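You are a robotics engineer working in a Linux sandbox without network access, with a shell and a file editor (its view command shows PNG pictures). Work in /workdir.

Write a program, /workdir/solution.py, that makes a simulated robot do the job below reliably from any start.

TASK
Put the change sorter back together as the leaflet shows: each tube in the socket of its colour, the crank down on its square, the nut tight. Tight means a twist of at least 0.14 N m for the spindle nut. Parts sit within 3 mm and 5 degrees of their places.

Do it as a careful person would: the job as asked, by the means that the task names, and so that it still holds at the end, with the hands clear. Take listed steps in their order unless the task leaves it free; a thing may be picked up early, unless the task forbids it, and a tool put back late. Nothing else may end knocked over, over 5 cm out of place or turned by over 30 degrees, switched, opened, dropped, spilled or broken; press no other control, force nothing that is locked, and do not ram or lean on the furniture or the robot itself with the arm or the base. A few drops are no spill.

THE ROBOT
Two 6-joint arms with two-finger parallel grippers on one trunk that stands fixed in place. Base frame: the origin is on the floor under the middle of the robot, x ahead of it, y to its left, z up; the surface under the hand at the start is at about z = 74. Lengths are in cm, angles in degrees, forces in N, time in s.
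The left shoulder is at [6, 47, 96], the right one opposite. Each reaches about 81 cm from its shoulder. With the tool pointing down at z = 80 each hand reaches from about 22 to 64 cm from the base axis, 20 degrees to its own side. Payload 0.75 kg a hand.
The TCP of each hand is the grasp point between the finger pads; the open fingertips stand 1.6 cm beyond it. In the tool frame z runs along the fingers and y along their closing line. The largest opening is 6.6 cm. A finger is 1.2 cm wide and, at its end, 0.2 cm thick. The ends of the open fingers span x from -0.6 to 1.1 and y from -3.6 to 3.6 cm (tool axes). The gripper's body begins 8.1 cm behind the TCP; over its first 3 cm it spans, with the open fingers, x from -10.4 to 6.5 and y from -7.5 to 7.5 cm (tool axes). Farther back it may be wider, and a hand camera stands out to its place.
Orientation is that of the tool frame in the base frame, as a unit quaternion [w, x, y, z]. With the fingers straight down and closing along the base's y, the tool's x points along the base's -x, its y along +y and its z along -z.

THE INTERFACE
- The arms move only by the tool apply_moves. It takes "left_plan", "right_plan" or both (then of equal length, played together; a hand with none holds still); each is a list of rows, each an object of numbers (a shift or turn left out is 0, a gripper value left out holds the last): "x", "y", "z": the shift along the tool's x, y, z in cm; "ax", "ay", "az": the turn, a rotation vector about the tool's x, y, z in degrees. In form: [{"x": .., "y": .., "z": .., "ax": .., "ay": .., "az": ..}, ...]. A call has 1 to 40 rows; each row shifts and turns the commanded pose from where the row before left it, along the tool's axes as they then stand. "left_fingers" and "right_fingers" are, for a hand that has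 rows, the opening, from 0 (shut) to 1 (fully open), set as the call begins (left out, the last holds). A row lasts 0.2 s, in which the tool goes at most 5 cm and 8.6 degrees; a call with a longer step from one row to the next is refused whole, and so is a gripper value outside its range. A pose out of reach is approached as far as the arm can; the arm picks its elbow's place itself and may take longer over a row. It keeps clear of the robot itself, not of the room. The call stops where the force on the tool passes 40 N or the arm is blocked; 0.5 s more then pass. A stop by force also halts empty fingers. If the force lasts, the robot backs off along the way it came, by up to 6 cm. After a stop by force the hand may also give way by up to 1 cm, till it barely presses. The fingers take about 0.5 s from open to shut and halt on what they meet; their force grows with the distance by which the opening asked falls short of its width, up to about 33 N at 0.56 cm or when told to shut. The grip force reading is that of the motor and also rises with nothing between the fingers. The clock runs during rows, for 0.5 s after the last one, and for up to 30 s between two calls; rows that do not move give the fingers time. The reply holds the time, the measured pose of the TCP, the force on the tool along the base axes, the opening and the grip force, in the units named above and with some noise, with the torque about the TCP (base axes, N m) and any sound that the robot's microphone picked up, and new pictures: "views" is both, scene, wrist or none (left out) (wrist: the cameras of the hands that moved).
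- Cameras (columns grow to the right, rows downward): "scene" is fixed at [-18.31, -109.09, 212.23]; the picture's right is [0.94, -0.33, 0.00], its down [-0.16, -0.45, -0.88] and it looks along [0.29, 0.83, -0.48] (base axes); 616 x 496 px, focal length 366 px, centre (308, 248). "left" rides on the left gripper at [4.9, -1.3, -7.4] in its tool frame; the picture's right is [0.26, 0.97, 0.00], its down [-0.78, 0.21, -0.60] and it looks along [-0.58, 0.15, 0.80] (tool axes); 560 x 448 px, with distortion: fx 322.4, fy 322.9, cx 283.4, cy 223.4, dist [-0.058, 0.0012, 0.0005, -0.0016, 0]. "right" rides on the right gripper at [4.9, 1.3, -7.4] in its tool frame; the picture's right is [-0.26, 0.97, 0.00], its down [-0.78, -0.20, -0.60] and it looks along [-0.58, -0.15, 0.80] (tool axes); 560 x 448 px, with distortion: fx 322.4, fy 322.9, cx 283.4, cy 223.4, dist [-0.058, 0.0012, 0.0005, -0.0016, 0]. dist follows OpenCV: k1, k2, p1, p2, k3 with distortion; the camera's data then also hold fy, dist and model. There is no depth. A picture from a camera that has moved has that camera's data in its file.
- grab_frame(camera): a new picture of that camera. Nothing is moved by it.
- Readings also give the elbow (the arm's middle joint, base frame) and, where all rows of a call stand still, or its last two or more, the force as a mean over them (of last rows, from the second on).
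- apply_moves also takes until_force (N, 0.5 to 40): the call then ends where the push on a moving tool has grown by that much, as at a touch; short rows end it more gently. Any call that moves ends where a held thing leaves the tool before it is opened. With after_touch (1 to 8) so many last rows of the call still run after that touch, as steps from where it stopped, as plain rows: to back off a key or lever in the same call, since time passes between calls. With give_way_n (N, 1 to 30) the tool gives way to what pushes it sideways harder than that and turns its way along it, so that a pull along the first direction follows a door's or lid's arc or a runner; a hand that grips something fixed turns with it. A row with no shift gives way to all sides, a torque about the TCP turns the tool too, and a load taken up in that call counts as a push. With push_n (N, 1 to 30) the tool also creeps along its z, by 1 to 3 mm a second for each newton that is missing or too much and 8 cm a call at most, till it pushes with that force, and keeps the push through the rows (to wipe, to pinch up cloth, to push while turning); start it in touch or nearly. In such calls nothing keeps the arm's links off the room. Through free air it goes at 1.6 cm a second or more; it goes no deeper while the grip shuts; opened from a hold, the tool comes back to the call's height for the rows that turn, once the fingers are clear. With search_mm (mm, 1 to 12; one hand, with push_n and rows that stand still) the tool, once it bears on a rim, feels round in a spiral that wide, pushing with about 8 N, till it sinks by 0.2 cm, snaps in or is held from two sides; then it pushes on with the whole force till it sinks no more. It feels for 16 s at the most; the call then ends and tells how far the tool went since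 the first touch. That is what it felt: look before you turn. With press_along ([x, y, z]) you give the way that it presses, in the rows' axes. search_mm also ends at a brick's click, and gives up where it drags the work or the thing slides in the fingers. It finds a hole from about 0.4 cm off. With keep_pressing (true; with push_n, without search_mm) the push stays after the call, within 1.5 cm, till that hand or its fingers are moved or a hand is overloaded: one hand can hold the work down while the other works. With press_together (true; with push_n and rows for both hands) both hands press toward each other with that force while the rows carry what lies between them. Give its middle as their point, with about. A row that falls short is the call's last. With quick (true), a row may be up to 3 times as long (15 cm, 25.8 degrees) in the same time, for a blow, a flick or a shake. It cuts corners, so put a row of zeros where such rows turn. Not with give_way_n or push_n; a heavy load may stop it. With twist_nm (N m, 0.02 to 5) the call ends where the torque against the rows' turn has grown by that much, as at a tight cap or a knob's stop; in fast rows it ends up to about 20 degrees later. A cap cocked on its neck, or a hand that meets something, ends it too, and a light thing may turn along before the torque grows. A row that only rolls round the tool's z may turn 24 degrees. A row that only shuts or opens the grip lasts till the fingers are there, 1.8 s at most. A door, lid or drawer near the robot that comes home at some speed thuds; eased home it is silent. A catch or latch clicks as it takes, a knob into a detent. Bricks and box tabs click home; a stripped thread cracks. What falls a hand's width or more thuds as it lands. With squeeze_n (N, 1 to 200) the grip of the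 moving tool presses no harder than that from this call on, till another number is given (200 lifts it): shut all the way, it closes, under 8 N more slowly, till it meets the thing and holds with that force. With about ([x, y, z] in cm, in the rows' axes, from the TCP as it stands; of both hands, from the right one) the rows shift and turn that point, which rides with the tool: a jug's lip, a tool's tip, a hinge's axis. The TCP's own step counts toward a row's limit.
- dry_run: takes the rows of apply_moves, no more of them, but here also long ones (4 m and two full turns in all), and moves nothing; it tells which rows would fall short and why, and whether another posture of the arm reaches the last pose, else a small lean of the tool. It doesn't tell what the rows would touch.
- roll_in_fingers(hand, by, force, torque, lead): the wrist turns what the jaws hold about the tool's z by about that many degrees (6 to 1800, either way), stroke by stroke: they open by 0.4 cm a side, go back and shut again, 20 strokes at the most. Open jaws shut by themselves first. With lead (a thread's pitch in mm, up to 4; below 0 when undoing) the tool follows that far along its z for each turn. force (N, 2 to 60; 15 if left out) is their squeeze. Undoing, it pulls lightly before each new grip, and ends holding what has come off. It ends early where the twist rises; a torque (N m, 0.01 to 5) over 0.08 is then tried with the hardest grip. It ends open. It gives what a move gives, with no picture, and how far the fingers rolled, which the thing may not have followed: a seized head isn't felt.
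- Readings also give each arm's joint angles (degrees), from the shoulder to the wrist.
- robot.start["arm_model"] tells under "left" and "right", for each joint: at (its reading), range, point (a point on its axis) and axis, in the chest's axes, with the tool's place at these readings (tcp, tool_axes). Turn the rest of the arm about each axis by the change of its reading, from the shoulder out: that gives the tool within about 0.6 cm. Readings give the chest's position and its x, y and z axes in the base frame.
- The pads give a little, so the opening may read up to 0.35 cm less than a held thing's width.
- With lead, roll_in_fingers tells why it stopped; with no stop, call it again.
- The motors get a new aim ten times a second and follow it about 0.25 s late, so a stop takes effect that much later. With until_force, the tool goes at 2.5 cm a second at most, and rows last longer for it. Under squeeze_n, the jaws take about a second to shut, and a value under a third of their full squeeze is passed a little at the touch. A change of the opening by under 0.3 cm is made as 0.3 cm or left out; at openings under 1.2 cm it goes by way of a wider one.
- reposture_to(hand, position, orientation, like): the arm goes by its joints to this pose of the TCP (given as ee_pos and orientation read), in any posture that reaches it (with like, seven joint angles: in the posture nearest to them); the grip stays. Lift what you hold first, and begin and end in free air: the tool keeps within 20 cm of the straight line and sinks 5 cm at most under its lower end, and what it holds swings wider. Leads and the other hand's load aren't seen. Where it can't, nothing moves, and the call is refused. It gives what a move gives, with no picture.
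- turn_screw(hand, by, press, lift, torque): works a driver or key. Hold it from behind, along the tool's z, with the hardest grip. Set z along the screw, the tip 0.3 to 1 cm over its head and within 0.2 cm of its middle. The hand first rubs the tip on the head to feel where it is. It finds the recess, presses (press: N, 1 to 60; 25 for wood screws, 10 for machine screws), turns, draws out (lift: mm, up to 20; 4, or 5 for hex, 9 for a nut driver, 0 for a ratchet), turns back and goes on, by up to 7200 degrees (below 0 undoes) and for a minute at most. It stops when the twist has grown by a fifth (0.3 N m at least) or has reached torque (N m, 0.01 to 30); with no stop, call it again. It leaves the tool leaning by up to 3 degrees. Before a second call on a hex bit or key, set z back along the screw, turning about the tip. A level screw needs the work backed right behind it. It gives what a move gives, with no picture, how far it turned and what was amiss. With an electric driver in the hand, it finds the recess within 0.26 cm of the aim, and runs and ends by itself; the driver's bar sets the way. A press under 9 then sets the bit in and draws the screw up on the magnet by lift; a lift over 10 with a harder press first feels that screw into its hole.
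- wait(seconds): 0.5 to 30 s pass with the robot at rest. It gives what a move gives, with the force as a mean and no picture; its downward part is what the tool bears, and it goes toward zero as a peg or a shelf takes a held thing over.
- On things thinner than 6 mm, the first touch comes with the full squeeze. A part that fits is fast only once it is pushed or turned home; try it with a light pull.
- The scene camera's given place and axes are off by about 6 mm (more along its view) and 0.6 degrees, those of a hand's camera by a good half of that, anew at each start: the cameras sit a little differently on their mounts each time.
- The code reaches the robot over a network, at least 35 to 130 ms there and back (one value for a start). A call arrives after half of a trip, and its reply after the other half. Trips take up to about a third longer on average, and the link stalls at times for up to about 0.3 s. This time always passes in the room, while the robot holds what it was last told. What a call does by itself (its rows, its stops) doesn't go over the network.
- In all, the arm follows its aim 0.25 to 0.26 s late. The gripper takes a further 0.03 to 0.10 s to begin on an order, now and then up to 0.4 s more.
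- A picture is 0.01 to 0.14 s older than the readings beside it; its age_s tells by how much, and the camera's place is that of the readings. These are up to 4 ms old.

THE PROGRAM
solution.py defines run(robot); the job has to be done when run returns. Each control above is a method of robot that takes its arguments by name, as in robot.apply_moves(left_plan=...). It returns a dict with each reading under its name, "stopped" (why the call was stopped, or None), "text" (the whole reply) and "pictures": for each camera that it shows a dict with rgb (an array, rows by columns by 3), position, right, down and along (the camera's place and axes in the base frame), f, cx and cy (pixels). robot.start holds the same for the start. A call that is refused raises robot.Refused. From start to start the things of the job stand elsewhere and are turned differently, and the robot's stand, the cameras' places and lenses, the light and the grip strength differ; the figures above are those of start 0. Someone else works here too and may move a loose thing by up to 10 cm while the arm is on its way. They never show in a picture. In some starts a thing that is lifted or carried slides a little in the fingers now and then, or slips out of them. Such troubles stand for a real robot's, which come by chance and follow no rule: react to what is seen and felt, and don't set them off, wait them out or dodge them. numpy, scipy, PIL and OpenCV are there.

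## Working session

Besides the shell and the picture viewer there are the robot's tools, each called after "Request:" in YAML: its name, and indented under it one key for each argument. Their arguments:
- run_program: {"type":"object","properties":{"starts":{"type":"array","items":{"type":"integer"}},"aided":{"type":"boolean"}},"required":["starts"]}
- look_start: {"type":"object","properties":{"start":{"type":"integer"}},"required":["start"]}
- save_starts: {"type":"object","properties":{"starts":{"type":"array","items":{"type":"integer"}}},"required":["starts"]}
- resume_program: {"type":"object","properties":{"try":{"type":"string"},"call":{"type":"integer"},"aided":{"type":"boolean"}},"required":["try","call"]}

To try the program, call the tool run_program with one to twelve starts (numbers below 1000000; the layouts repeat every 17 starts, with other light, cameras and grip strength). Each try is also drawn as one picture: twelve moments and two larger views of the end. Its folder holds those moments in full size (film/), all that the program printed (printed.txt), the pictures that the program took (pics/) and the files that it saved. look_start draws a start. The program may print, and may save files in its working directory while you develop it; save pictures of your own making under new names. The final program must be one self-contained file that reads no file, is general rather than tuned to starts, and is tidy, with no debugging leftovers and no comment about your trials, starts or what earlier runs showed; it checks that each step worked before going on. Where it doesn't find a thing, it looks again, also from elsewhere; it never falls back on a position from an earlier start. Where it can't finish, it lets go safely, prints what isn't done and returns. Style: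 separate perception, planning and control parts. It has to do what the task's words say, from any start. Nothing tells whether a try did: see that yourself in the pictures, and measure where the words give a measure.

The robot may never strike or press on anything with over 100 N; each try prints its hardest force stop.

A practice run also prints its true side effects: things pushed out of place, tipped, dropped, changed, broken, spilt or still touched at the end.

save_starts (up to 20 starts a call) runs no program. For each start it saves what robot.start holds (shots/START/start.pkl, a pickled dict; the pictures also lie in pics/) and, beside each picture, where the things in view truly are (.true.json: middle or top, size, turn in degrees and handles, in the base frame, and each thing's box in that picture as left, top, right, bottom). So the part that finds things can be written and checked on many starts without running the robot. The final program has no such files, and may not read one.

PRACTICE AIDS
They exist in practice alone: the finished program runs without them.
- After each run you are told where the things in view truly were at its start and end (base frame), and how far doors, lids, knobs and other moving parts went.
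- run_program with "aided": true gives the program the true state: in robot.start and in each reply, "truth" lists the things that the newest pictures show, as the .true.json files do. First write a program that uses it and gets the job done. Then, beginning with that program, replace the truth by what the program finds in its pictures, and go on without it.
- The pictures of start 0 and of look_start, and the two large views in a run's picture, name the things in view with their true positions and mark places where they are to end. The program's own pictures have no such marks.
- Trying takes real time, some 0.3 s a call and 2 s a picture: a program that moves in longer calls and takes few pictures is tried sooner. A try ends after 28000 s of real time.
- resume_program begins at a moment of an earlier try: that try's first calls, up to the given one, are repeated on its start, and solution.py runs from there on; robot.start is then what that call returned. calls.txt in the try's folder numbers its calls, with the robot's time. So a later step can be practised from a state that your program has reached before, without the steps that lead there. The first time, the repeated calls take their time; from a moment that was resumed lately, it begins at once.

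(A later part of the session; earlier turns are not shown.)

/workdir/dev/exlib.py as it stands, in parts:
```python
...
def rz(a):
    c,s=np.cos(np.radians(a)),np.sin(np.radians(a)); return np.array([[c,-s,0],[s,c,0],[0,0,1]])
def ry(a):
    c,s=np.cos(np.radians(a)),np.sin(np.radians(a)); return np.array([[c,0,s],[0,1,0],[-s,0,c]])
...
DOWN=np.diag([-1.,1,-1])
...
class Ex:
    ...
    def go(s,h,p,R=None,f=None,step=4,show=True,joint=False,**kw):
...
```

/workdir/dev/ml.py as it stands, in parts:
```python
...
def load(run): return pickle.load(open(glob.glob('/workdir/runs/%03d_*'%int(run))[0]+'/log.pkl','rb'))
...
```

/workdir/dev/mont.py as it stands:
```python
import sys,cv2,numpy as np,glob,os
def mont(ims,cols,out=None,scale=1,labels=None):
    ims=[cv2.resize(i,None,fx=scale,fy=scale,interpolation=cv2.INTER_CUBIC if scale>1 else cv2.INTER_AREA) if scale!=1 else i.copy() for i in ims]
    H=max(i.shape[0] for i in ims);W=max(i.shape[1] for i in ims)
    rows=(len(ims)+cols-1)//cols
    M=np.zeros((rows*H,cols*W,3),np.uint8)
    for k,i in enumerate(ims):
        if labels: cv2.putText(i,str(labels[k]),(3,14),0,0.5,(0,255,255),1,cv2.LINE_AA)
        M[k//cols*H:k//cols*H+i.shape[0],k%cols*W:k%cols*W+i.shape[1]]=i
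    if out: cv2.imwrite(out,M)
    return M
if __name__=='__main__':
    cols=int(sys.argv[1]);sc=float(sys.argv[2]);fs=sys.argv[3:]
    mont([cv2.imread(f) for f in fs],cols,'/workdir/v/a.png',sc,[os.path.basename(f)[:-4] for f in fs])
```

```bash
cd /workdir; cat dev/trk.py; cat dev/bmodel.py; cat dev/pmodel.py
```

```text
import numpy as np, cv2
from scipy.spatial.transform import Rotation as Rot
def T_(R=None,p=None):
    T=np.eye(4)
    if R is not None: T[:3,:3]=R
    if p is not None: T[:3,3]=p
    return T
def inv(T): return T_(T[:3,:3].T,-T[:3,:3].T@T[:3,3])
def app(T,X): return X@T[:3,:3].T+T[:3,3]
def expT(d): return T_(cv2.Rodrigues(np.asarray(d[3:],float))[0],d[:3])
def logT(T): return np.r_[T[:3,3],Rot.from_matrix(T[:3,:3]).as_rotvec()]
def unit(v): return v/np.maximum(np.linalg.norm(v,axis=-1,keepdims=True),1e-9)
class Shape:
    def __init__(s,step=0.3):
        s.step=step;s.boxes=[];s.rings=[];s.E=[];s.sides=[]
    def edge(s,P,T,N1,N2,b,col,tag=0):
        n=len(P);s.E.append(np.c_[P,np.broadcast_to(T,(n,3)),np.broadcast_to(N1,(n,3)),np.broadcast_to(N2,(n,3)),np.full(n,b),np.full(n,col),np.full(n,tag)])
    def frac(s,L,end=0.1):
        n=max(1,int(L/s.step+0.637));return (np.arange(n)+0.5)/n
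    def box(s,x,y,z,col,b=0.0,solid=True):
        lim=np.sort(np.array([x,y,z],float),axis=1);I=np.eye(3)
        if solid: s.boxes.append(np.r_[lim[:,0],lim[:,1],b])
        for a in range(3):
            u,v=(a+1)%3,(a+2)%3;L=lim[a,1]-lim[a,0];t=s.frac(L)
            if L<0.35: continue
            for i in (0,1):
                for j in (0,1):
                    P=np.zeros((len(t),3));P[:,a]=lim[a,0]+b+t*(L-2*b);P[:,u]=lim[u,i];P[:,v]=lim[v,j]
                    s.edge(P,I[a],I[u]*(2*i-1),I[v]*(2*j-1),b,col)
    def circle(s,c,r,z,up,out,col,b=0.0):
        n=max(14,int(2*np.pi*r/s.step+0.637));a=(np.arange(n)+0.5)/n*2*np.pi
        d=np.c_[np.cos(a),np.sin(a),np.zeros(n)]
        s.edge(np.r_[c,z]+r*d,np.cross([0,0,1],d),[0,0,up],d*out,b,col)
    def ring(s,c,ri,ro,z,col,b=0.0):
        s.rings.append(np.r_[c,z,ri,ro,b]);t=s.frac(z[1]-z[0])
        for zz,up in zip(z,(-1,1)):
            s.circle(c,ro,zz,up,1,col,b)
            if ri>0: s.circle(c,ri,zz,up,-1,col,0)
        s.sides.append(np.c_[np.tile(c,(len(t),1)),z[0]+b+t*(z[1]-z[0]-2*b),np.full(len(t),ro),np.full(len(t),col)])
    def done(s):
        s.E=np.vstack(s.E);s.boxes=np.array(s.boxes).reshape(-1,7);s.rings=np.array(s.rings).reshape(-1,7)
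        s.sides=np.vstack(s.sides) if s.sides else np.zeros((0,5))
        return s
    def contour(s,eye):
        E=s.E;P,T,N1,N2,b=E[:,:3],E[:,3:6],E[:,6:9],E[:,9:12],E[:,12:13]
        v=unit(eye-P);f1=(N1*v).sum(1);f2=(N2*v).sum(1);sil=(f1>0)!=(f2>0);vis=(f1>0)|(f2>0)
        m=unit(N1+N2);d=unit(np.cross(T,v));d*=np.sign((d*m).sum(1))[:,None]
        Q=P-b*(N1+N2)+b*np.where(sil[:,None],d,m);col=E[:,13]
        out=[(Q,T,d,sil,vis,col,m,b[:,0])]
        if len(s.sides):
            S=s.sides;w=eye[:2]-S[:,:2];D=np.linalg.norm(w,axis=1);ok=D>S[:,3]*1.2;al=np.arccos(np.clip(S[:,3]/np.maximum(D,1e-6),0,1));a0=np.arctan2(w[:,1],w[:,0])
            for sg in (1,-1):
                d=np.c_[np.cos(a0+sg*al),np.sin(a0+sg*al),np.zeros(len(S))]
                out.append((S[:,:3]+d*S[:,3:4],np.tile([0,0,1.],(len(S),1)),d,np.ones(len(S),bool),ok,S[:,4],d,np.zeros(len(S))))
        return [np.concatenate(x) for x in zip(*out)]
    def hidden(s,P,eye,shrink=0.0):
        D=eye-P;D=np.where(np.abs(D)<1e-9,1e-9,D);hid=np.zeros(len(P),bool)
        for B in s.boxes:
            e=0.3*B[6]+shrink
            a=(B[:3]+e-P)/D;b=(B[3:6]-e-P)/D
            hid|=np.maximum(np.minimum(a,b).max(1),0)<np.minimum(np.maximum(a,b).min(1),1)
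        A=(D[:,:2]**2).sum(1)
        for cx,cy,z0,z1,ri,ro,bv in s.rings:
            e=0.3*bv+shrink
            o=P[:,:2]-[cx,cy];B=(o*D[:,:2]).sum(1);C=(o*o).sum(1);disc=B*B-A*(C-(ro-shrink)**2);q=np.sqrt(np.maximum(disc,0))
            a=(z0+e-P[:,2])/D[:,2];b=(z1-e-P[:,2])/D[:,2]
            t0=np.maximum(np.maximum(np.minimum(a,b),(-B-q)/A),0);t1=np.minimum(np.minimum(np.maximum(a,b),(-B+q)/A),1)
            far=np.maximum(A*t0*t0+2*B*t0,A*t1*t1+2*B*t1)+C
            hid|=(disc>0)&(t0<t1)&(far>(ri+shrink)**2)
        return hid
class Pic:
    def __init__(s,p):
        R=np.c_[p['right'],p['down'],p['along']];u,_,vt=np.linalg.svd(R);s.read=T_(u@vt,p['position'])
        s.f=np.array([p['f'],p.get('fy',p['f'])]);s.c=np.array([p['cx'],p['cy']]);s.d=np.array(p.get('dist',np.zeros(5)),float)
        s.rgb=p['rgb'];s.h,s.w=s.rgb.shape[:2]
        s.img=cv2.GaussianBlur(s.rgb.astype(np.float32),(0,0),0.6);s.mask=np.zeros((s.h,s.w),bool)
    def project(s,X):
        z=np.maximum(X[:,2:3],0.3);n=X[:,:2]/z;x,y=n.T;r=np.minimum(x*x+y*y,2.5);k1,k2,p1,p2,k3=s.d
        g=1+r*(k1+r*(k2+r*k3))
        return np.c_[x*g+2*p1*x*y+p2*(r+2*x*x),y*g+p1*(r+2*y*y)+2*p2*x*y]*s.f+s.c
    def rays(s,uv):
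        K=np.array([[s.f[0],0,s.c[0]],[0,s.f[1],s.c[1]],[0,0,1]])
        n=cv2.undistortPoints(np.asarray(uv,float).reshape(-1,1,2),K,s.d).reshape(-1,2);return np.c_[n,np.ones(len(n))]
    def sample(s,im,uv): return cv2.remap(im,uv[...,0].astype(np.float32),uv[...,1].astype(np.float32),cv2.INTER_LINEAR,borderMode=cv2.BORDER_REPLICATE)
def visible(shape,pic,T,others=()):
    """T: camera from part."""
    eye=inv(T)[:3,3];Q,Tn,d,sil,vis,col,m,b=shape.contour(eye)
    X=app(T,Q);uv=pic.project(X)
    vis=vis&(X[:,2]>2)&(uv>3).all(1)&(uv<[pic.w-4,pic.h-4]).all(1)
    i=np.flatnonzero(vis);i=i[~pic.mask[uv[i,1].astype(int),uv[i,0].astype(int)]]
    i=i[~shape.hidden(Q[i]+(0.04+0.3*b[i,None])*m[i],eye)]
    for sh,To in others:
        i=i[~sh.hidden(app(inv(To),X[i]),inv(To)[:3,3],0.02)]
    t=pic.project(app(T,Q[i]+0.01*Tn[i]))-uv[i];fore=np.linalg.norm(t,axis=1)/0.01*X[i,2]/pic.f[0]
    t=unit(t);n=np.c_[-t[:,1],t[:,0]]
    n*=np.sign(((pic.project(app(T,Q[i]+0.01*d[i]))-uv[i])*n).sum(1))[:,None]
    k=fore>0.25
    return dict(i=i[k],Q=Q[i[k]],uv=uv[i[k]],n=n[k],sil=sil[i[k]],col=col[i[k]].astype(int),b=b[i[k]])
def profiles(pic,V,R):
    s=np.arange(-R-1,R+1.01,0.5);n=V['n'];t=np.c_[-n[:,1],n[:,0]]
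    uv=V['uv'][:,None]+s[None,:,None]*n[:,None]
    C=sum(pic.sample(pic.img,uv+k*t[:,None]) for k in (-1.2,0,1.2))/3
    G=np.linalg.norm(C[:,2:]-C[:,:-2],axis=2)[:,1:-1];lvl=C.mean(2)[:,2:-2]
    peak=np.zeros(G.shape,bool);peak[:,1:-1]=(G[:,1:-1]>=G[:,:-2])&(G[:,1:-1]>G[:,2:])
    off=np.zeros(G.shape);off[:,1:-1]=0.25*(G[:,:-2]-G[:,2:])/np.minimum(G[:,:-2]-2*G[:,1:-1]+G[:,2:],-1e-6)
    S=s[2:-2]+np.clip(off,-0.3,0.3)
    g=G/(2.5+0.05*lvl);W=np.where(peak,g*g/(g*g+2.0),0)
    return S,W
def jac(pic,T,Q,n):
    """d(normal offset)/d(right perturbation of T)"""
    X=app(T,Q);uv=pic.project(X)
    g=np.stack([((pic.project(X+1e-3*T[:3,k])-uv)*n).sum(1)/1e-3 for k in range(3)],1)
    return np.c_[g,np.cross(Q,g)]
def fit(shape,pic,T,info=None,T0=None,ranges=(12,6,3),others=()):
    T0=T if T0 is None else T0;info=np.eye(6)*1e-3 if info is None else info
    for R in ranges:
        V=visible(shape,pic,T,others)
        if len(V['i'])<8: return T,None
        S,W=profiles(pic,V,R);J=jac(pic,T,V['Q'],V['n']);w0=np.where(V['sil'],1,0.4)
        e0=logT(inv(T0)@T);d=np.zeros(6);rows=np.arange(len(J))
        for sg in R*np.array([0.6,0.45,0.33,0.25,0.2]):
            sg=max(sg,0.6)
            for _ in range(2):
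                r=S-(J@d)[:,None];sc=W/(1+(r/sg)**2);k=sc.argmax(1);r=r[rows,k]
                w=w0*W[rows,k]/(1+(r/sg)**2)**2/max(1,sg*sg)
                H=(J*w[:,None]).T@J;d=d+np.linalg.solve(H+info,(J*w[:,None]).T@r-info@(e0+d))
        T=T@expT(d)
    V.update(r=r,w=w,H=H,meas=V['uv']+V['n']*S[rows,k][:,None],score=(w0*W[rows,k]/(1+r*r)).sum()/w0.sum())
    return T,V
def draw(pic,items,scale=2,crop=None):
    im=cv2.resize(pic.rgb[:,:,::-1],None,fx=scale,fy=scale,interpolation=cv2.INTER_CUBIC);im=(255*(im/255.)**0.7).astype(np.uint8);U=[]
    for k,(sh,T) in enumerate(items):
        V=visible(sh,pic,T,[x for j,x in enumerate(items) if j!=k]);U.append(V['uv'])
        for p,sl in zip(V['uv'],V['sil']): cv2.circle(im,tuple(np.round(((p+0.5)*scale-0.5)*16).astype(int)),12,(0,255,255) if sl else (255,0,255),-1,cv2.LINE_AA,4)
    if crop:
        U=np.vstack(U);c=((U.min(0)+U.max(0))/2*scale).astype(int);x0=np.clip(c[0]-crop//2,0,im.shape[1]-crop);y0=np.clip(c[1]-crop//2,0,im.shape[0]-crop);im=im[y0:y0+crop,x0:x0+crop]
    return im
from trk import *
BD=dict(px=9.5,py=9.0,ph=1.6,pb=0.2,tx=3.5,ty0=-2.5,ty1=8.8,th=11.2,tb=0.2,sy=3.0,sr=0.4,sh=19.0,lx0=0.95,lx1=1.55,ly0=7.8,ly1=9.0,lh=12.0,
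 ky=-5.4,kx0=-5.7,kx1=-1.9,kx2=1.9,kx3=5.7,kh=2.6,ri0=1.25,ri1=1.3,ri2=1.4,ri3=1.55,ro0=1.55,ro1=1.6,ro2=1.7,ro3=1.85,
 ox0=7.7,ox1=9.2,oy0=-8.8,oy1=-4.2,oh=9.4,gy0=-8.3,gy1=-7.7,gx=8.4,nx=8.45,ny=-5.4,nr=0.25,nh=10.2,ob=0.08)
def base(**d):
    g=type('D',(),d);s=Shape(0.35)
    s.box((-g.px,g.px),(-g.py,g.py),(0,g.ph),0,g.pb)
    s.box((-g.tx,g.tx),(g.ty0,g.ty1),(g.ph-0.5,g.th),0,g.tb)
    s.ring((0,g.sy),0,g.sr,(g.th-0.3,g.sh),1)
    for k in range(4): s.ring((d['kx%d'%k],g.ky),d['ri%d'%k],d['ro%d'%k],(g.ph,g.kh),2+k)
    for m in (-1,1):
        s.box((m*g.lx0,m*g.lx1),(g.ly0,g.ly1),(g.th-0.3,g.lh),0,0.08)
        s.box((m*g.ox0,m*g.gx),(g.gy1,g.oy1),(g.ph-0.3,g.oh),0,g.ob)
        s.box((m*g.ox0,m*g.gx),(g.oy0,g.gy0),(g.ph-0.3,g.oh),0,g.ob)
        s.box((m*g.gx,m*g.ox1),(g.oy0,g.oy1),(g.ph-0.3,g.oh),0,g.ob)
        s.ring((m*g.nx,g.ny),0,g.nr,(g.oh-0.2,g.nh),1)
    return s.done()
from trk import *
def G(d): return type('D',(),d)
BOWL=dict(ro=5.25,ri=4.92,h=3.8,fl=0.4,hr=0.48,tw=0.8,ty=6.5,th=0.4,sw=1.5,sy=-7.5,sh=1.5,sz=0.0,swall=0.3,sy1=-5.0)
def bowl(**d):
    g=G(d);s=Shape(0.3)
    s.ring((0,0),g.ri,g.ro,(0,g.h),0,0.04);s.ring((0,0),g.hr,g.ri+0.1,(0,g.fl),0)
    s.box((-g.tw,g.tw),(5.0,g.ty),(0,g.th),0,0.04)
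    s.box((-g.sw,g.sw),(g.sy,g.sy+g.swall),(g.sz,g.sh),1,0.05)
    for m in (-1,1): s.box((m*(g.sw-g.swall),m*g.sw),(g.sy,g.sy1),(g.sz,g.sh),1,0.05)
    s.box((-g.sw+.1,g.sw-.1),(g.sy+.1,g.sy1),(g.sz,g.sz+0.3),1,0.0)
    return s.done()
DISC=dict(r=4.6,t=0.5,hr=1.5,hh=4.6,q=0.9,h=5.4,br=0.48,hb=0.1)
def disc(**d):
    g=G(d);s=Shape(0.2)
    s.ring((0,0),0,g.r,(0,g.t),0,0.05);s.ring((0,0),0,g.hr,(0.2,g.hh),0,g.hb);s.box((-g.q,g.q),(-g.q,g.q),(g.hh-0.2,g.h),1,0.04);s.circle((0,0),g.br,g.h,1,-1,1)
    return s.done()
CRANK=dict(qi=1.0,qo=1.6,t=0.8,aw=0.6,ax=6.5,at=0.6,kx=5.8,kr=0.65,kh=3.2,kb=0.25,wx=-3.05,wr=1.5,wt=0.8)
def crank(**d):
    g=G(d);s=Shape(0.2)
    for m in (-1,1):
        s.box((m*g.qi,m*g.qo),(-g.qo,g.qo),(0,g.t),0,0.03);s.box((-g.qi,g.qi),(m*g.qi,m*g.qo),(0,g.t),0,0.03)
    s.box((g.qo,g.ax),(-g.aw,g.aw),(0,g.at),0,0.03);s.ring((g.kx,0),0,g.kr,(g.at,g.kh),1,g.kb);s.ring((g.wx,0),0,g.wr,(0,g.wt),0,0.03)
    return s.done()
NUT=dict(r=1.4,h=1.4,br=0.42,b=0.08)
def nut(**d):
    g=G(d);s=Shape(0.15);s.ring((0,0),g.br,g.r,(0,g.h),0,g.b);return s.done()
TUBE=dict(r=1.453,ri=1.27,h=7.5,b=0.04)
def tube(**d):
    g=G(d);s=Shape(0.25);s.ring((0,0),g.ri,g.r,(0,g.h),0,g.b);return s.done()
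RAIL=dict(x=9.1,y=2.55,fl=0.55,h=1.6,wy=2.25,wb=2.25,bh=1.6,px=8.4,py=0.85,pr=0.38,c0=-5.6,c1=-2.0,c2=1.7,c3=5.6,r0=0.93,r1=0.98,r2=1.1,r3=1.25,yz=0.55)
def rail(**d):
    g=G(d);s=Shape(0.3)
    s.box((-g.x,g.x),(-g.y,g.y),(0,g.fl),0,0.03);s.box((-g.x,g.x),(-g.y,-g.wy),(g.yz,g.h),1,0.04);s.box((-g.x,g.x),(g.wb,g.y),(g.fl-0.1,g.bh),0,0.04)
    for m in (-1,1): s.circle((m*g.px,g.py),g.pr,g.fl,1,-1,0)
    for k in range(4): s.circle((d['c%d'%k],g.py),d['r%d'%k],g.fl,1,-1,0)
    return s.done()
SHIELD=dict(x=8.2,t=0.2,z=7.0,h=7.6,gt=0.15,gx=8.2)
def shield(**d):
    g=G(d);s=Shape(0.3)
    s.box((-g.x,g.x),(-g.t,g.t),(g.z,g.h),0,0.03);s.box((-g.gx,g.gx),(-g.gt,g.gt),(0,g.z),1,0.0,solid=False)
    return s.done()
STAND=dict(x=7.5,y=3.0,t=0.4,bx0=5.0,bx1=6.0,by0=0.25,by1=1.1,h=2.2)
def stand(**d):
    g=G(d);s=Shape(0.3);s.box((-g.x,g.x),(-g.y,g.y),(0,g.t),0,0.04)
    for m in (-1,1):
        for n in (-1,1): s.box((m*g.bx0,m*g.bx1),(n*g.by0,n*g.by1),(g.t-.1,g.h),0,0.04)
    return s.done()
```

```bash
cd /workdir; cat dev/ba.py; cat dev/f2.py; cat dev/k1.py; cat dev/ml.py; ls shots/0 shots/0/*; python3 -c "
import json
d=json.load(open([f for f in __import__('glob').glob('shots/0/**/*scene*.true.json',recursive=True)][0]))
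print(json.dumps(d)[:3500])"
```

```text
from trk import *
from scipy.ndimage import binary_opening
def darkmask(pic):
    g=pic.img.max(2);sat=g-pic.img.min(2);m=((g<75)&(sat<12)).astype(np.uint8)
    m=cv2.morphologyEx(m,cv2.MORPH_OPEN,np.ones((7,7),np.uint8))
    return m
def ba(make,dims,free,pics,Ts,iters=4,R=(5,3),prior=0.3,fix=None):
    for it in range(iters):
        sh=make(**dims);shp={k:make(**{**dims,k:dims[k]+1e-4}) for k in free}
        Hs=np.zeros((len(free),)*2);gs=np.zeros(len(free));keep=[];sc=[]
        for j,pic in enumerate(pics):
            Ts[j],V=fit(sh,pic,Ts[j],ranges=R,info=np.diag([1,1,1,100,100,100.])*0.3)
            if V is None: continue
            sc.append(V['score'])
            T=Ts[j];eye=inv(T)[:3,3];Q=sh.contour(eye)[0][V['i']];uv=pic.project(app(T,Q));r=((V['meas']-uv)*V['n']).sum(1)
            Jd=np.stack([((pic.project(app(T,shp[k].contour(eye)[0][V['i']]))-uv)*V['n']).sum(1)/1e-4 for k in free],1);Jd[np.abs(Jd)>300]=0
            Jp=jac(pic,T,Q,V['n']);w=V['w'][:,None];A=(Jp*w).T@Jp+np.diag([1,1,1,100,100,100.])*0.03;B=(Jp*w).T@Jd
            Hs+=(Jd*w).T@Jd-B.T@np.linalg.solve(A,B);gs+=(Jd*w).T@r-B.T@np.linalg.solve(A,(Jp*w).T@r)
        C=np.linalg.inv(Hs+np.eye(len(free))/prior**2);d=C@gs
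        for k,x in zip(free,d): dims[k]+=x
        print(it,'score',np.mean(sc).round(3),'max step',np.abs(d).max().round(3))
    print(', '.join('%s=%.3f'%(k,dims[k]) for k in free));print('sd',np.sqrt(np.diag(C)).round(3));print(np.round(sc,2))
    return dims
NOM={'left':expT([4.8351,-1.3047,-7.3153,-0.5433,-0.4182,1.2638]),'right':expT([4.8365,1.3097,-7.4198,-0.4483,-0.5821,1.76])}
BLADE=np.array([(.74,0,1.63),(-.26,0,1.6),(.74,.14,1.63),(-.26,.14,1.6),(1.8,.5,-3.5),(1.77,2.47,-3.5),(-2.65,.64,-5),(-2.3,2.5,-4),(1,.66,-5.8),(-2,.7,-6.5)])
KNUCKLE=np.array([(x,y,z) for x,z in ((1.8,-3.5),(2.6,-4.35),(2.65,-5.1),(1.9,-5.9),(1.9,-7),(0,-5),(0,-7)) for y in (.55,2.5)])
def fmask(pic,mount,w,grow=9):
    m=np.zeros((pic.h,pic.w),np.uint8)
    for P in (BLADE,KNUCKLE):
        for sg in (1,-1):
            uv=pic.project(app(inv(mount),(P+[0,w/2,0])*[1,sg,1]));cv2.fillConvexPoly(m,cv2.convexHull(uv.astype(np.int32)),1)
    return cv2.dilate(m,np.ones((2*grow+1,)*2,np.uint8))>0
def getpics(L,grow=12):
    out=[]
    for l in L:
        p=Pic(l[2]['pictures'][l[1]]);p.mask=fmask(p,NOM[l[1]],l[3][l[1]+'_gripper_width'],grow);out.append(p)
    return out
import sys;sys.path.insert(0,'dev')
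from ml import *;from exlib import *;from trk import *
from scipy.optimize import least_squares
from scipy.sparse import lil_matrix
L=load(6)
NOM={'left':expT([4.8351,-1.3047,-7.3153,-0.5433,-0.4182,1.2638]),'right':expT([4.8365,1.3097,-7.4198,-0.4483,-0.5821,1.76])}
G=[]
for s in range(17):
    d=pickle.load(open(f'shots/{s}/start.pkl','rb'))
    for h in NOM: G.append((h,[(Pic(d['pictures'][h]),d[h+'_gripper_width'])]))
G.append(('left',[(Pic(L[i][2]['pictures']['left']),w) for i,w in zip(range(5),(6.6,5.28,3.96,2.64,1.32))]))
G.append(('right',[(Pic(L[8+i][2]['pictures']['right']),w) for i,w in zip(range(5),(6.6,5.28,3.96,2.64,1.32))]))
g0=np.array([0.7,0.08,1.6,1.8,2.3, -0.23,1.6,-2.8,0.55,0.])
def pts(g,w):
    A=np.array([g[0],g[1],g[2]]);B=np.array([g[3],g[4],-3.5]);C=np.array([g[0],g[9],g[2]]);D=np.array([g[5],g[9],g[6]]);E=np.array([g[7],g[8],-4.5])
    P=[];T=[];O=[]
    for a,b,t,o in ((A,B,np.linspace(0.03,0.65,16),[1,1,0]),(C,D,np.linspace(0.2,0.8,6),[0,-1,0.2]),(D,E,np.linspace(0.04,0.8,16),[0,-1,0])):
        P.append(a+t[:,None]*(b-a));T.append(np.tile(unit(b-a),(len(t),1)));O.append(np.tile(o,(len(t),1)))
    P,T,O=map(np.vstack,(P,T,O));P=P+[0,w/2,0];m=[1,-1,1]
    return np.vstack([P,P*m]),np.vstack([T,T*m]),np.vstack([O,O*m])
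def measure(pic,T,g,w,R):
    P,Tn,O=pts(g,w);uv=pic.project(app(T,P));t=unit(pic.project(app(T,P+0.01*Tn))-uv);n=np.c_[-t[:,1],t[:,0]]
    n*=np.sign(((pic.project(app(T,P+0.01*O))-uv)*n).sum(1))[:,None]
    s=np.arange(-R,R+.01,0.5);C=pic.sample(pic.img,uv[:,None]+s[None,:,None]*n[:,None]).mean(2)
    Gd=C[:,2:]-C[:,:-2];k=Gd[:,1:-1].argmax(1)+1;r=np.arange(len(k));a,b,c=Gd[r,k-1],Gd[r,k],Gd[r,k+1]
    off=s[k+1]+np.clip(0.25*(a-c)/np.minimum(a-2*b+c,-1e-6),-.3,.3);ok=(b>12)&(uv>4).all(1)&(uv<[555,443]).all(1)
    return uv+n*off[:,None],n,ok
g=g0.copy();X=np.zeros((len(G),6));PR=np.array([.25,.25,.25,.006,.006,.006])
for R in (30,12,4,3):
    M=[[measure(p,inv(expT(X[i])@NOM[h]) if 0 else inv(NOM[h]@expT(X[i])),g,w,R) for p,w in ps] for i,(h,ps) in enumerate(G)]
    def res(i,x,g):
        h,ps=G[i];T=inv(NOM[h]@expT(x))
        return np.concatenate([((p.project(app(T,pts(g,w)[0]))-m)*n).sum(1)*ok/0.4 for (p,w),(m,n,ok) in zip(ps,M[i])]+[x/PR])
    sizes=[len(res(i,X[i],g)) for i in range(len(G))];S=lil_matrix((sum(sizes),10+6*len(G)));o=0
    for i,n in enumerate(sizes): S[o:o+n,:10]=1;S[o:o+n,10+6*i:16+6*i]=1;o+=n
    r=least_squares(lambda x:np.concatenate([res(i,x[10+6*i:16+6*i],x[:10]) for i in range(len(G))]),np.r_[g,X.ravel()],jac_sparsity=S,loss='cauchy',f_scale=max(2,R/3),x_scale='jac',max_nfev=25)
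    g=r.x[:10];X=r.x[10:].reshape(-1,6);print(R,np.round(g,3).tolist(),np.median(np.abs(r.fun[r.fun!=0]))*0.4)
np.set_printoptions(precision=3)
for k,h in enumerate(NOM): print(h,X[k::2].mean(0),X[k::2].std(0))
print(X[-2:],X[16:18])
pickle.dump((g,X),open('dev/fing.pkl','wb'))
import sys;sys.path.insert(0,'dev')
from ml import *;from exlib import *;from ba import *;from bmodel import *
from scipy.optimize import least_squares
L=load(4);pics=getpics(L);D,Ts,_=pickle.load(open('dev/base_fit2.pkl','rb'))
W=T_(rz(-173),[40.4,-5.1,74])
def frames(h,q):
    R0=rz(q[0]);R1=R0@ry(q[1]);e=SH[h]+R1@[5.955,0,30];R2=R1@ry(q[2]);w=e+R2@[0,0,30];R3=R2@rz(q[3]);R4=R3@ry(q[4]);R5=R4@rz(q[5])
    ax=[R0[:,2],R1[:,1],R2[:,1],R3[:,2],R4[:,1],R5[:,2]];pt=[SH[h],SH[h],e,w,w,w]
    ms=[(0.8,1,SH[h]+R1@[2,0,21]),(0.32,2,e+R2@[0,0,10]),(0.41,3,e+R2@[0,0,25]),(0.12,4,w+R4@[0,0,4]),(0.7,5,w+R5@[-1.5,0,9])]
    tq=np.array([sum(np.cross((c-pt[j])/100,[0,0,-9.81*m])@ax[j] for m,k,c in ms if k>=j) for j in range(6)])
    return T_(R5,w+L3*R5[:,2]),tq
np.set_printoptions(precision=2,suppress=True,linewidth=200)
for h in ('left','right'):
    ids=[i for i,l in enumerate(L) if l[1]==h]
    Mr=np.mean([logT(inv(T_(qR(L[i][3][h+'_orientation']),L[i][3][h+'_ee_pos']))@pics[i].read) for i in ids],0);Mr=expT(Mr)
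    tool=[pics[i].read@inv(Mr) for i in ids];Q=[ik(h,t[:3,3],t[:3,:3]) for t in tool];true=[W@inv(Ts[i]) for i in ids]
    print(h,'joint diff',np.abs([jq(h,L[i][3][h+'_joint angles'])-q for i,q in zip(ids,Q)]).max(0))
    E=np.array([np.r_[t[:3,3]-pics[i].read[:3,3],np.degrees(logT(t@inv(pics[i].read))[3:])] for i,t in zip(ids,true)]);print('raw',E.mean(0),E.std(0))
    def res(x,mode):
        o=[]
        for q,t in zip(Q,true):
            tq=frames(h,q)[1];qq=q+x[:6]
            if mode>0: qq=qq+x[15:21]*tq
            if mode>1: qq=qq+x[21:27]*np.tanh(tq/0.05)
            Tc=frames(h,qq)[0]@Mr@expT(x[6:12]);tt=T_(None,[x[12],x[13],0])@W@T_(rz(x[14]))@inv(W)@t
            d=logT(inv(Tc)@tt);c=inv(Tc)@tt;pb=(inv(t)@W)[:3,3];o.append(np.r_[(app(c,pb)-pb)/0.1,np.degrees(d[3:])/0.2])
        return np.r_[np.concatenate(o),x[:6]/3,x[6:9]/.2,x[9:12]/.006,x[12:14]/.05,x[14]/.3,x[15:21]/[1,1,1,3,3,3],x[21:27]/1]
    for mode in (0,1,2):
        r=least_squares(res,np.zeros(27),args=(mode,));R=r.fun[:6*len(ids)].reshape(-1,6)*[.1,.1,.1,.2,.2,.2];x=r.x
        print(mode,'rms',R.std(0),'off',x[:6],'mnt',x[6:9],np.degrees(x[9:12]),'base',x[12:15],'cmp',x[15:21],'play',x[21:27])
    for q,rr in zip(Q,R): print(q.round(0),frames(h,q)[1],rr)
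import sys,pickle,cv2
sys.path.insert(0,'/workdir/dev')
from mont import mont
import glob
def load(run): return pickle.load(open(glob.glob('/workdir/runs/%03d_*'%int(run))[0]+'/log.pkl','rb'))
def img(L,i): return L[i][2]['pictures'][L[i][1]]['rgb'][:,:,::-1].copy()
if __name__=='__main__':
    L=load(sys.argv[1]);ids=[int(a) for a in sys.argv[4:]]
    mont([img(L,i) for i in ids],int(sys.argv[2]),'/workdir/v/a.png',float(sys.argv[3]),ids)
shots/0/start.pkl

shots/0:
pics
start.pkl

shots/0/pics:
000_left.json
000_left.png
000_left.true.json
000_right.json
000_right.png
000_right.true.json
000_scene.json
000_scene.png
000_scene.true.json
{"time_s": 0.0, "things": [{"name": "change sorter base", "centre": [36.8, 13.2, 83.5], "size": [19.0, 18.0, 19.0], "yaw": 97.0, "tilt": 0, "foot_top_z": [74.0, 93.0], "box": [308, 333, 358, 371]}, {"name": "dime tube", "centre": [38.3, 54.4, 77.7], "size": [2.3, 2.3, 7.5], "yaw": -87.0, "tilt": 0, "foot_top_z": [74.0, 81.5], "box": [305, 300, 309, 313]}, {"name": "penny tube", "centre": [38.5, 27.2, 77.7], "size": [2.4, 2.4, 7.5], "yaw": -52.0, "tilt": 0, "foot_top_z": [74.0, 81.5], "box": [322, 330, 327, 342]}, {"name": "nickel tube", "centre": [29.9, 28.6, 77.7], "size": [2.6, 2.6, 7.5], "yaw": 161.0, "tilt": 0, "foot_top_z": [74.0, 81.5], "box": [306, 331, 311, 345]}, {"name": "quarter tube", "centre": [66.2, 26.7, 77.7], "size": [2.9, 2.9, 7.5], "yaw": 159.0, "tilt": 0, "foot_top_z": [74.0, 81.5], "box": [368, 318, 375, 332]}, {"name": "front shield", "centre": [56.8, 43.4, 78.2], "size": [16.4, 0.4, 7.6], "yaw": -85.0, "tilt": 2, "foot_top_z": [74.4, 82.0]}, {"name": "coin rail", "centre": [39.1, 41.3, 74.8], "size": [18.2, 5.1, 1.6], "yaw": -86.0, "tilt": 0, "foot_top_z": [74.0, 75.6], "box": [306, 313, 326, 336]}, {"name": "hopper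 bowl", "centre": [56.4, -3.9, 75.9], "size": [10.5, 14.0, 3.8], "yaw": -29.0, "tilt": 0, "foot_top_z": [74.0, 77.8], "box": [372, 361, 395, 387]}, {"name": "pocket disc", "centre": [46.9, -20.5, 76.7], "size": [9.2, 9.2, 5.4], "yaw": 18.0, "tilt": 0, "foot_top_z": [74.0, 79.4], "box": [373, 399, 394, 419]}, {"name": "hand crank", "centre": [32.8, -28.8, 75.6], "size": [11.1, 3.2, 3.2], "yaw": 143.0, "tilt": 0, "foot_top_z": [74.0, 77.2], "box": [349, 427, 377, 443]}, {"name": "spindle nut", "centre": [37.6, -9.6, 74.7], "size": [2.8, 2.8, 1.4], "yaw": -20.0, "tilt": 0, "foot_top_z": [74.0, 75.4], "box": [350, 391, 356, 398]}, {"name": "leaflet", "centre": [77.1, -4.8, 87.3], "size": [42.0, 19.3, 26.5], "yaw": -94.0, "tilt": 0, "foot_top_z": [74.0, 100.5], "box": [385, 296, 469, 405]}]}
```

View /workdir/start0/pics/000_scene.png

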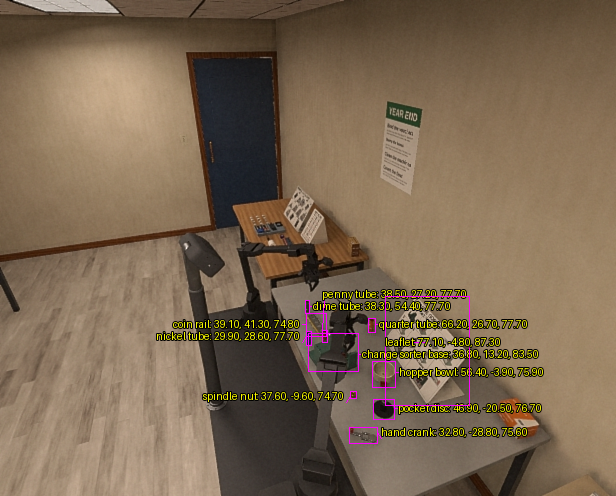

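```bash
cd /workdir; cat > dev/lay.py <<'E'
import json,numpy as np
NAMES={'change sorter base':'base','dime tube':'dime','penny tube':'penny','nickel tube':'nickel','quarter tube':'quarter','front shield':'shield','coin rail':'rail','hopper bowl':'bowl','pocket disc':'disc','hand crank':'crank','spindle nut':'nut','leaflet':'leaflet'}
def layout(s):
    out={}
    for c in ('scene','left','right'):
        for t in json.load(open(f'/workdir/shots/{s%17}/pics/000_{c}.true.json'))['things']:
            out[NAMES.get(t['name'],t['name'])]=t
    return out
if __name__=='__main__':
    ks=list(NAMES.values())
    print('   '+''.join('%-14s'%k for k in ks))
    for s in range(17):
        L=layout(s)
        print('%2d '%s+''.join('%-14s'%('%.0f,%.0f'%tuple(L[k]['centre'][:2])+(',%.0f'%L[k]['yaw'] if k in('base','shield','rail','bowl','crank','leaflet') else '') if k in L else '-') for k in ks),[k for k in L if k not in ks])
E
python3 dev/lay.py; python3 dev/ml.py 4 3 0.75 0 2 4 6 8 10; cp v/a.png v/b.png; python3 -c "
import sys;sys.path.insert(0,'dev')
from ml import *
for r in (4,5): print([(i,l[0],l[1]) for i,l in enumerate(load(r))])"
```

```text
   base          dime          penny         nickel        quarter       shield        rail          bowl          disc          crank         nut           leaflet       
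 0 37,13,97      38,54         38,27         30,29         66,27         57,43,-85     39,41,-86     56,-4,-29     47,-20        33,-29,143    38,-10        77,-5,-94      []
 1 54,-0,-6      38,35         47,42         51,20         34,3          69,21,-74     36,16,-180    53,-22,-163   52,-45        32,-18,-24    41,-15        -              []
 2 40,-5,-173    31,28         49,8          21,17         38,10         53,23,-108    40,32,92      49,-25,-86    34,-40        27,-22,-13    58,-40        -              ['shield stand']
 3 52,6,-96      39,19         34,28         29,38         33,4          59,30,-99     47,34,89      49,-18,-143   55,-35        31,16,111     36,-23        -              []
 4 46,1,-173     36,36         30,-3         36,31         34,15         59,29,-61     44,26,80      52,-24,-51    46,-44        32,-25,-116   57,-41        -              ['shield stand']
 5 47,-5,-90     42,8          33,-7         30,0          45,42         46,19,-110    36,17,-83     57,-27,56     59,-46        31,-22,55     42,-31        -              ['shield stand']
 6 57,0,-90      43,-10        50,38         80,31         44,8          62,25,-102    46,24,-47     57,-21,-86    48,-40        42,-30,169    39,-5         -              ['shield stand']
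 7 46,2,-86      30,31         51,30         32,22         51,44         62,27,-64     42,25,-94     42,-21,121    60,-34        37,-37,-76    29,-6         -              []
 8 57,-4,-112    42,19         50,37         33,23         61,26         68,18,-95     37,2,-72      59,-38,150    38,-36        35,-17,97     40,-26        -              []
 9 49,2,-45      62,19         31,13         28,18         29,6          55,28,-90     43,25,126     53,-21,-103   52,-46        40,-25,-86    50,-32        -              ['shield stand']
10 50,-0,-86     36,6          41,-16        37,11         36,23         54,21,-84     45,22,84      53,-21,-76    56,-36        40,-37,79     33,-12        -              ['shield stand']
11 54,3,-105     38,28         36,4          40,21         43,33         72,24,-110    50,25,-93     52,-24,-8     58,-43        36,-14,17     48,-36        -              []
12 55,12,-112    34,40         36,26         35,31         38,15         66,37,-115    46,40,-115    51,-15,-81    50,-30        39,-12,101    45,-4         -              []
13 45,5,-84      49,19         38,32         33,33         59,6          57,30,-103    47,32,-98     52,-20,89     37,-37        30,17,102     41,-15        -              ['shield stand']
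14 55,-3,-95     53,44         36,40         39,9          32,13         63,18,-97     46,25,-69     47,-24,-38    60,-41        43,-43,-43    38,-7         -              []
15 51,4,-86      29,33         30,28         34,43         52,32         61,33,-80     44,30,-87     61,-15,75     40,-15        30,3,-89      38,-36        -              ['shield stand']
16 52,4,173      60,21         53,22         35,18         31,11         51,35,-108    40,38,-83     55,-14,-102   61,-36        36,-21,-51    48,-30        -              ['shield stand']
[(0, 'base', 'right'), (1, 'base', 'right'), (2, 'base', 'right'), (3, 'base', 'right'), (4, 'base', 'right'), (5, 'base', 'right'), (6, 'base', 'right'), (7, 'base', 'right'), (8, 'base', 'right'), (9, 'base', 'right'), (10, 'base', 'right'), (11, 'base', 'right'), (12, 'base', 'right'), (13, 'top', 'right'), (14, 'sock', 'right'), (15, 'top', 'right'), (16, 'sock', 'right'), (17, 'top', 'right'), (18, 'sock', 'right'), (19, 'base', 'left'), (20, 'base', 'left'), (21, 'base', 'left'), (22, 'base', 'left'), (23, 'base', 'left'), (24, 'base', 'left'), (25, 'base', 'left'), (26, 'base', 'left'), (27, 'base', 'left'), (28, 'base', 'left'), (29, 'base', 'left'), (30, 'base', 'left'), (31, 'base', 'left'), (32, 'top', 'left'), (33, 'sock', 'left'), (34, 'top', 'left'), (35, 'sock', 'left'), (36, 'top', 'left'), (37, 'sock', 'left')]
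[(0, 'park', 'left'), (1, 'park', 'right'), (2, 'hopper bowl', 'right'), (3, 'hopper bowl', 'right'), (4, 'hopper bowl', 'right'), (5, 'hopper bowl', 'right'), (6, 'hopper bowl', 'right'), (7, 'hopper bowl', 'right'), (8, 'hopper bowl', 'right'), (9, 'hopper bowl', 'right'), (10, 'pocket disc', 'right'), (11, 'pocket disc', 'right'), (12, 'pocket disc', 'right'), (13, 'pocket disc', 'right'), (14, 'pocket disc', 'right'), (15, 'pocket disc', 'right'), (16, 'pocket disc', 'right'), (17, 'pocket disc', 'right'), (18, 'hand crank', 'right'), (19, 'hand crank', 'right'), (20, 'hand crank', 'right'), (21, 'hand crank', 'right'), (22, 'hand crank', 'right'), (23, 'hand crank', 'right'), (24, 'hand crank', 'right'), (25, 'hand crank', 'right'), (26, 'spindle nut', 'right'), (27, 'spindle nut', 'right'), (28, 'spindle nut', 'right'), (29, 'spindle nut', 'right'), (30, 'coin rail', 'left'), (31, 'coin rail', 'left'), (32, 'coin rail', 'left'), (33, 'coin rail', 'left'), (34, 'coin rail', 'left'), (35, 'coin rail', 'left'), (36, 'front shield', 'left'), (37, 'front shield', 'left'), (38, 'front shield', 'left'), (39, 'front shield', 'left'), (40, 'front shield', 'left'), (41, 'front shield', 'left'), (42, 'quarter tube', 'left'), (43, 'quarter tube', 'left'), (44, 'quarter tube', 'left'), (45, 'dime tube', 'left'), (46, 'dime tube', 'left'), (47, 'dime tube', 'left')]
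```

View /workdir/v/b.png

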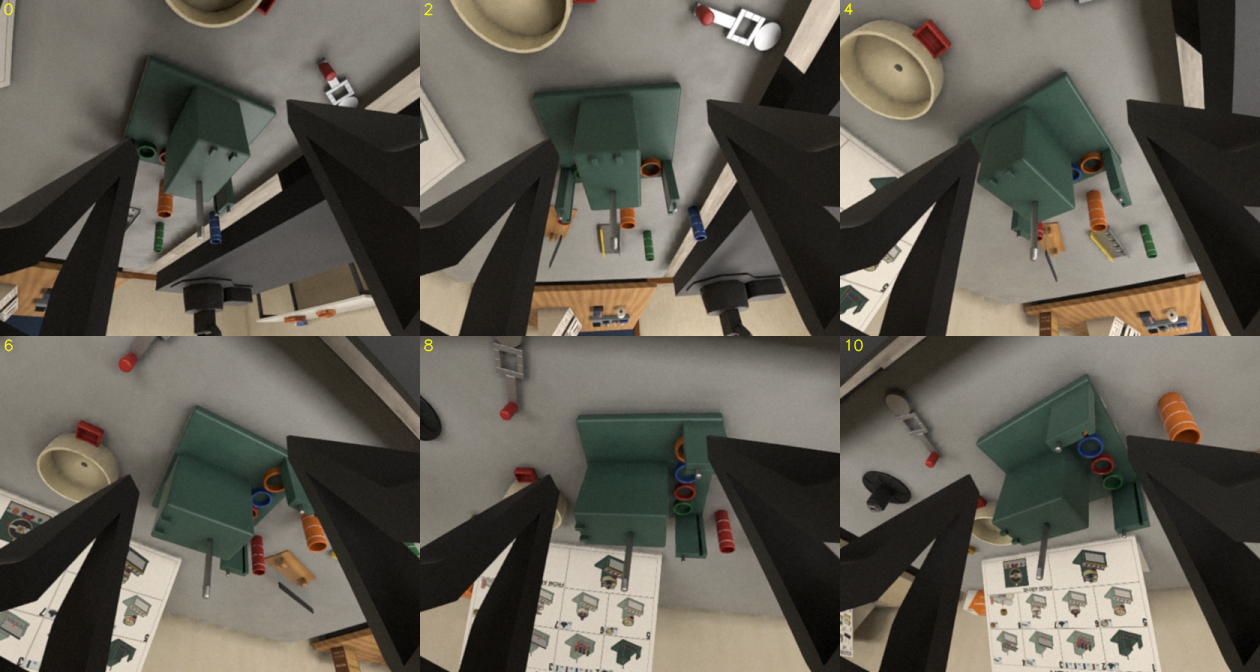

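```bash
cd /workdir; python3 dev/ml.py 5 3 0.85 0 1 4 12 20 27 31 37 40; cp v/a.png v/b.png
```

```text
(no output)
```

View /workdir/v/b.png

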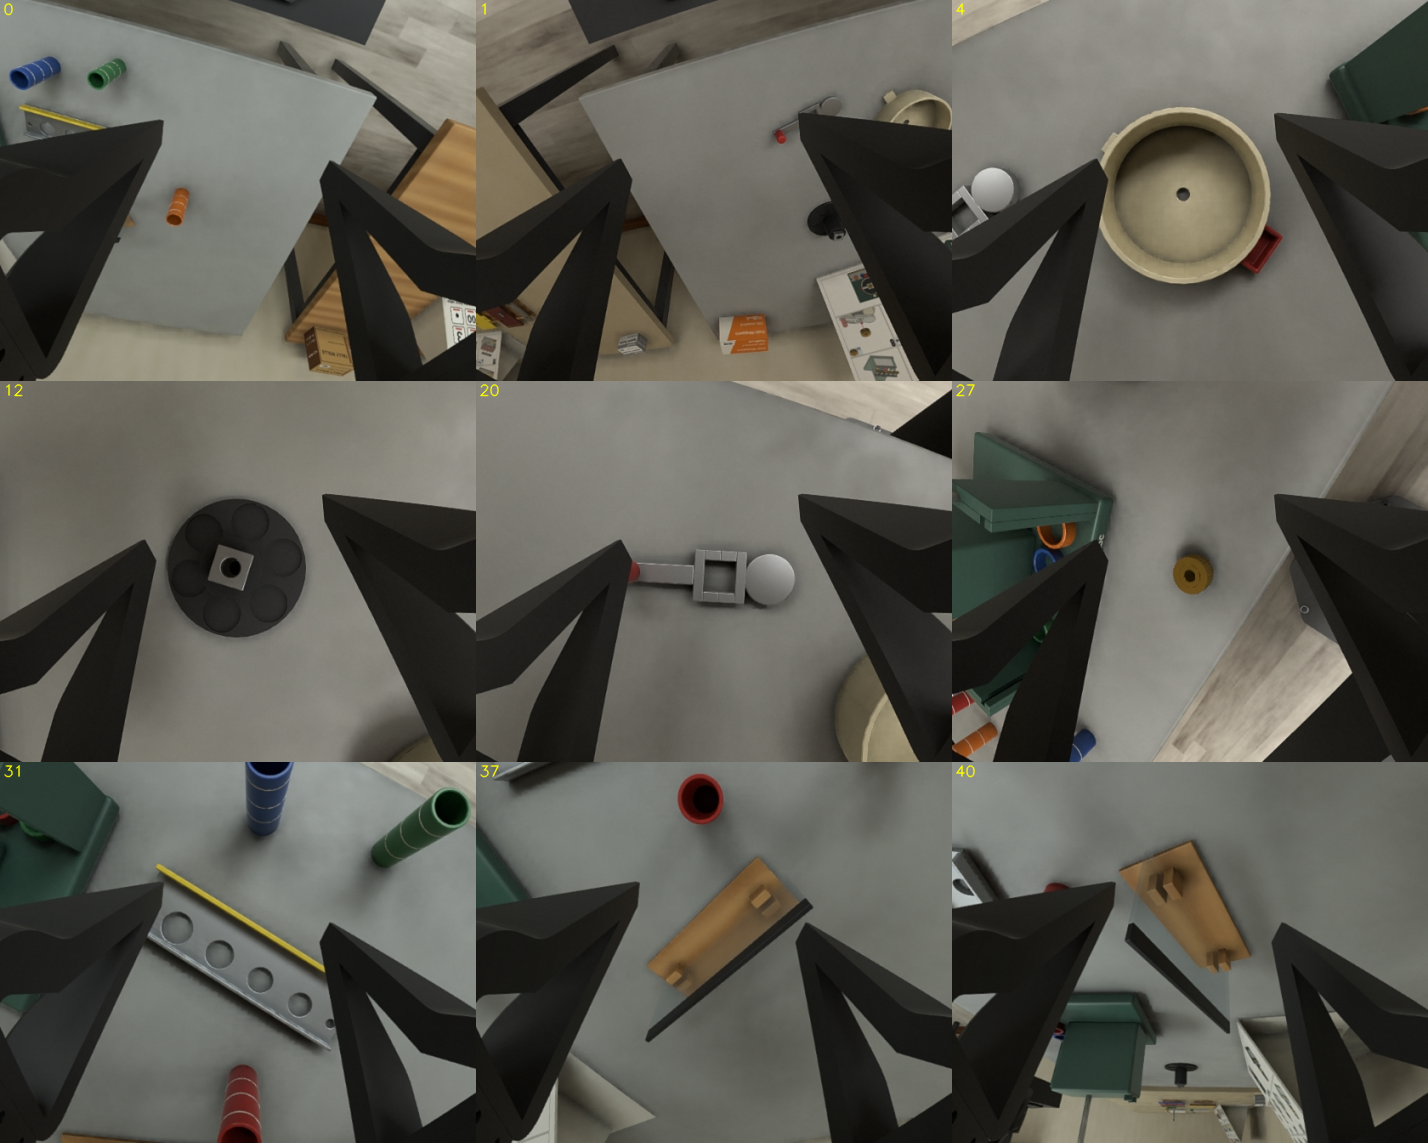

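```bash
cd /workdir; cat > dev/e6.py <<'E'
def run(robot):
    ex=Ex(robot)
    ex.go('right',[22,-48,108],DOWN,joint=True,show=False)
    az=-42
    R=rz(az)@ry(-25)@DOWN
    ex.go('left',[50,14,100],R,f=0,joint=True)
    ex.go('left',[50,14,79],R)
    ex.go('left',[50,9,79],R,step=1)
    for k in range(12):
        ex.go('left',[50,8-k,79],R,step=0.34)
        t=robot.grab_frame(camera='scene')['truth'] if k%2 else None
        if t: print([(x['centre'],x['yaw'],x['tilt']) for x in (t['things'] if isinstance(t,dict) else t) if 'base' in x['name']])
    ex.go('left',[50,3,79],R)
    ex.go('left',[48,6,104],R)
E
cat dev/exlib.py dev/e6.py > solution.py
```

```text
(no output)
```

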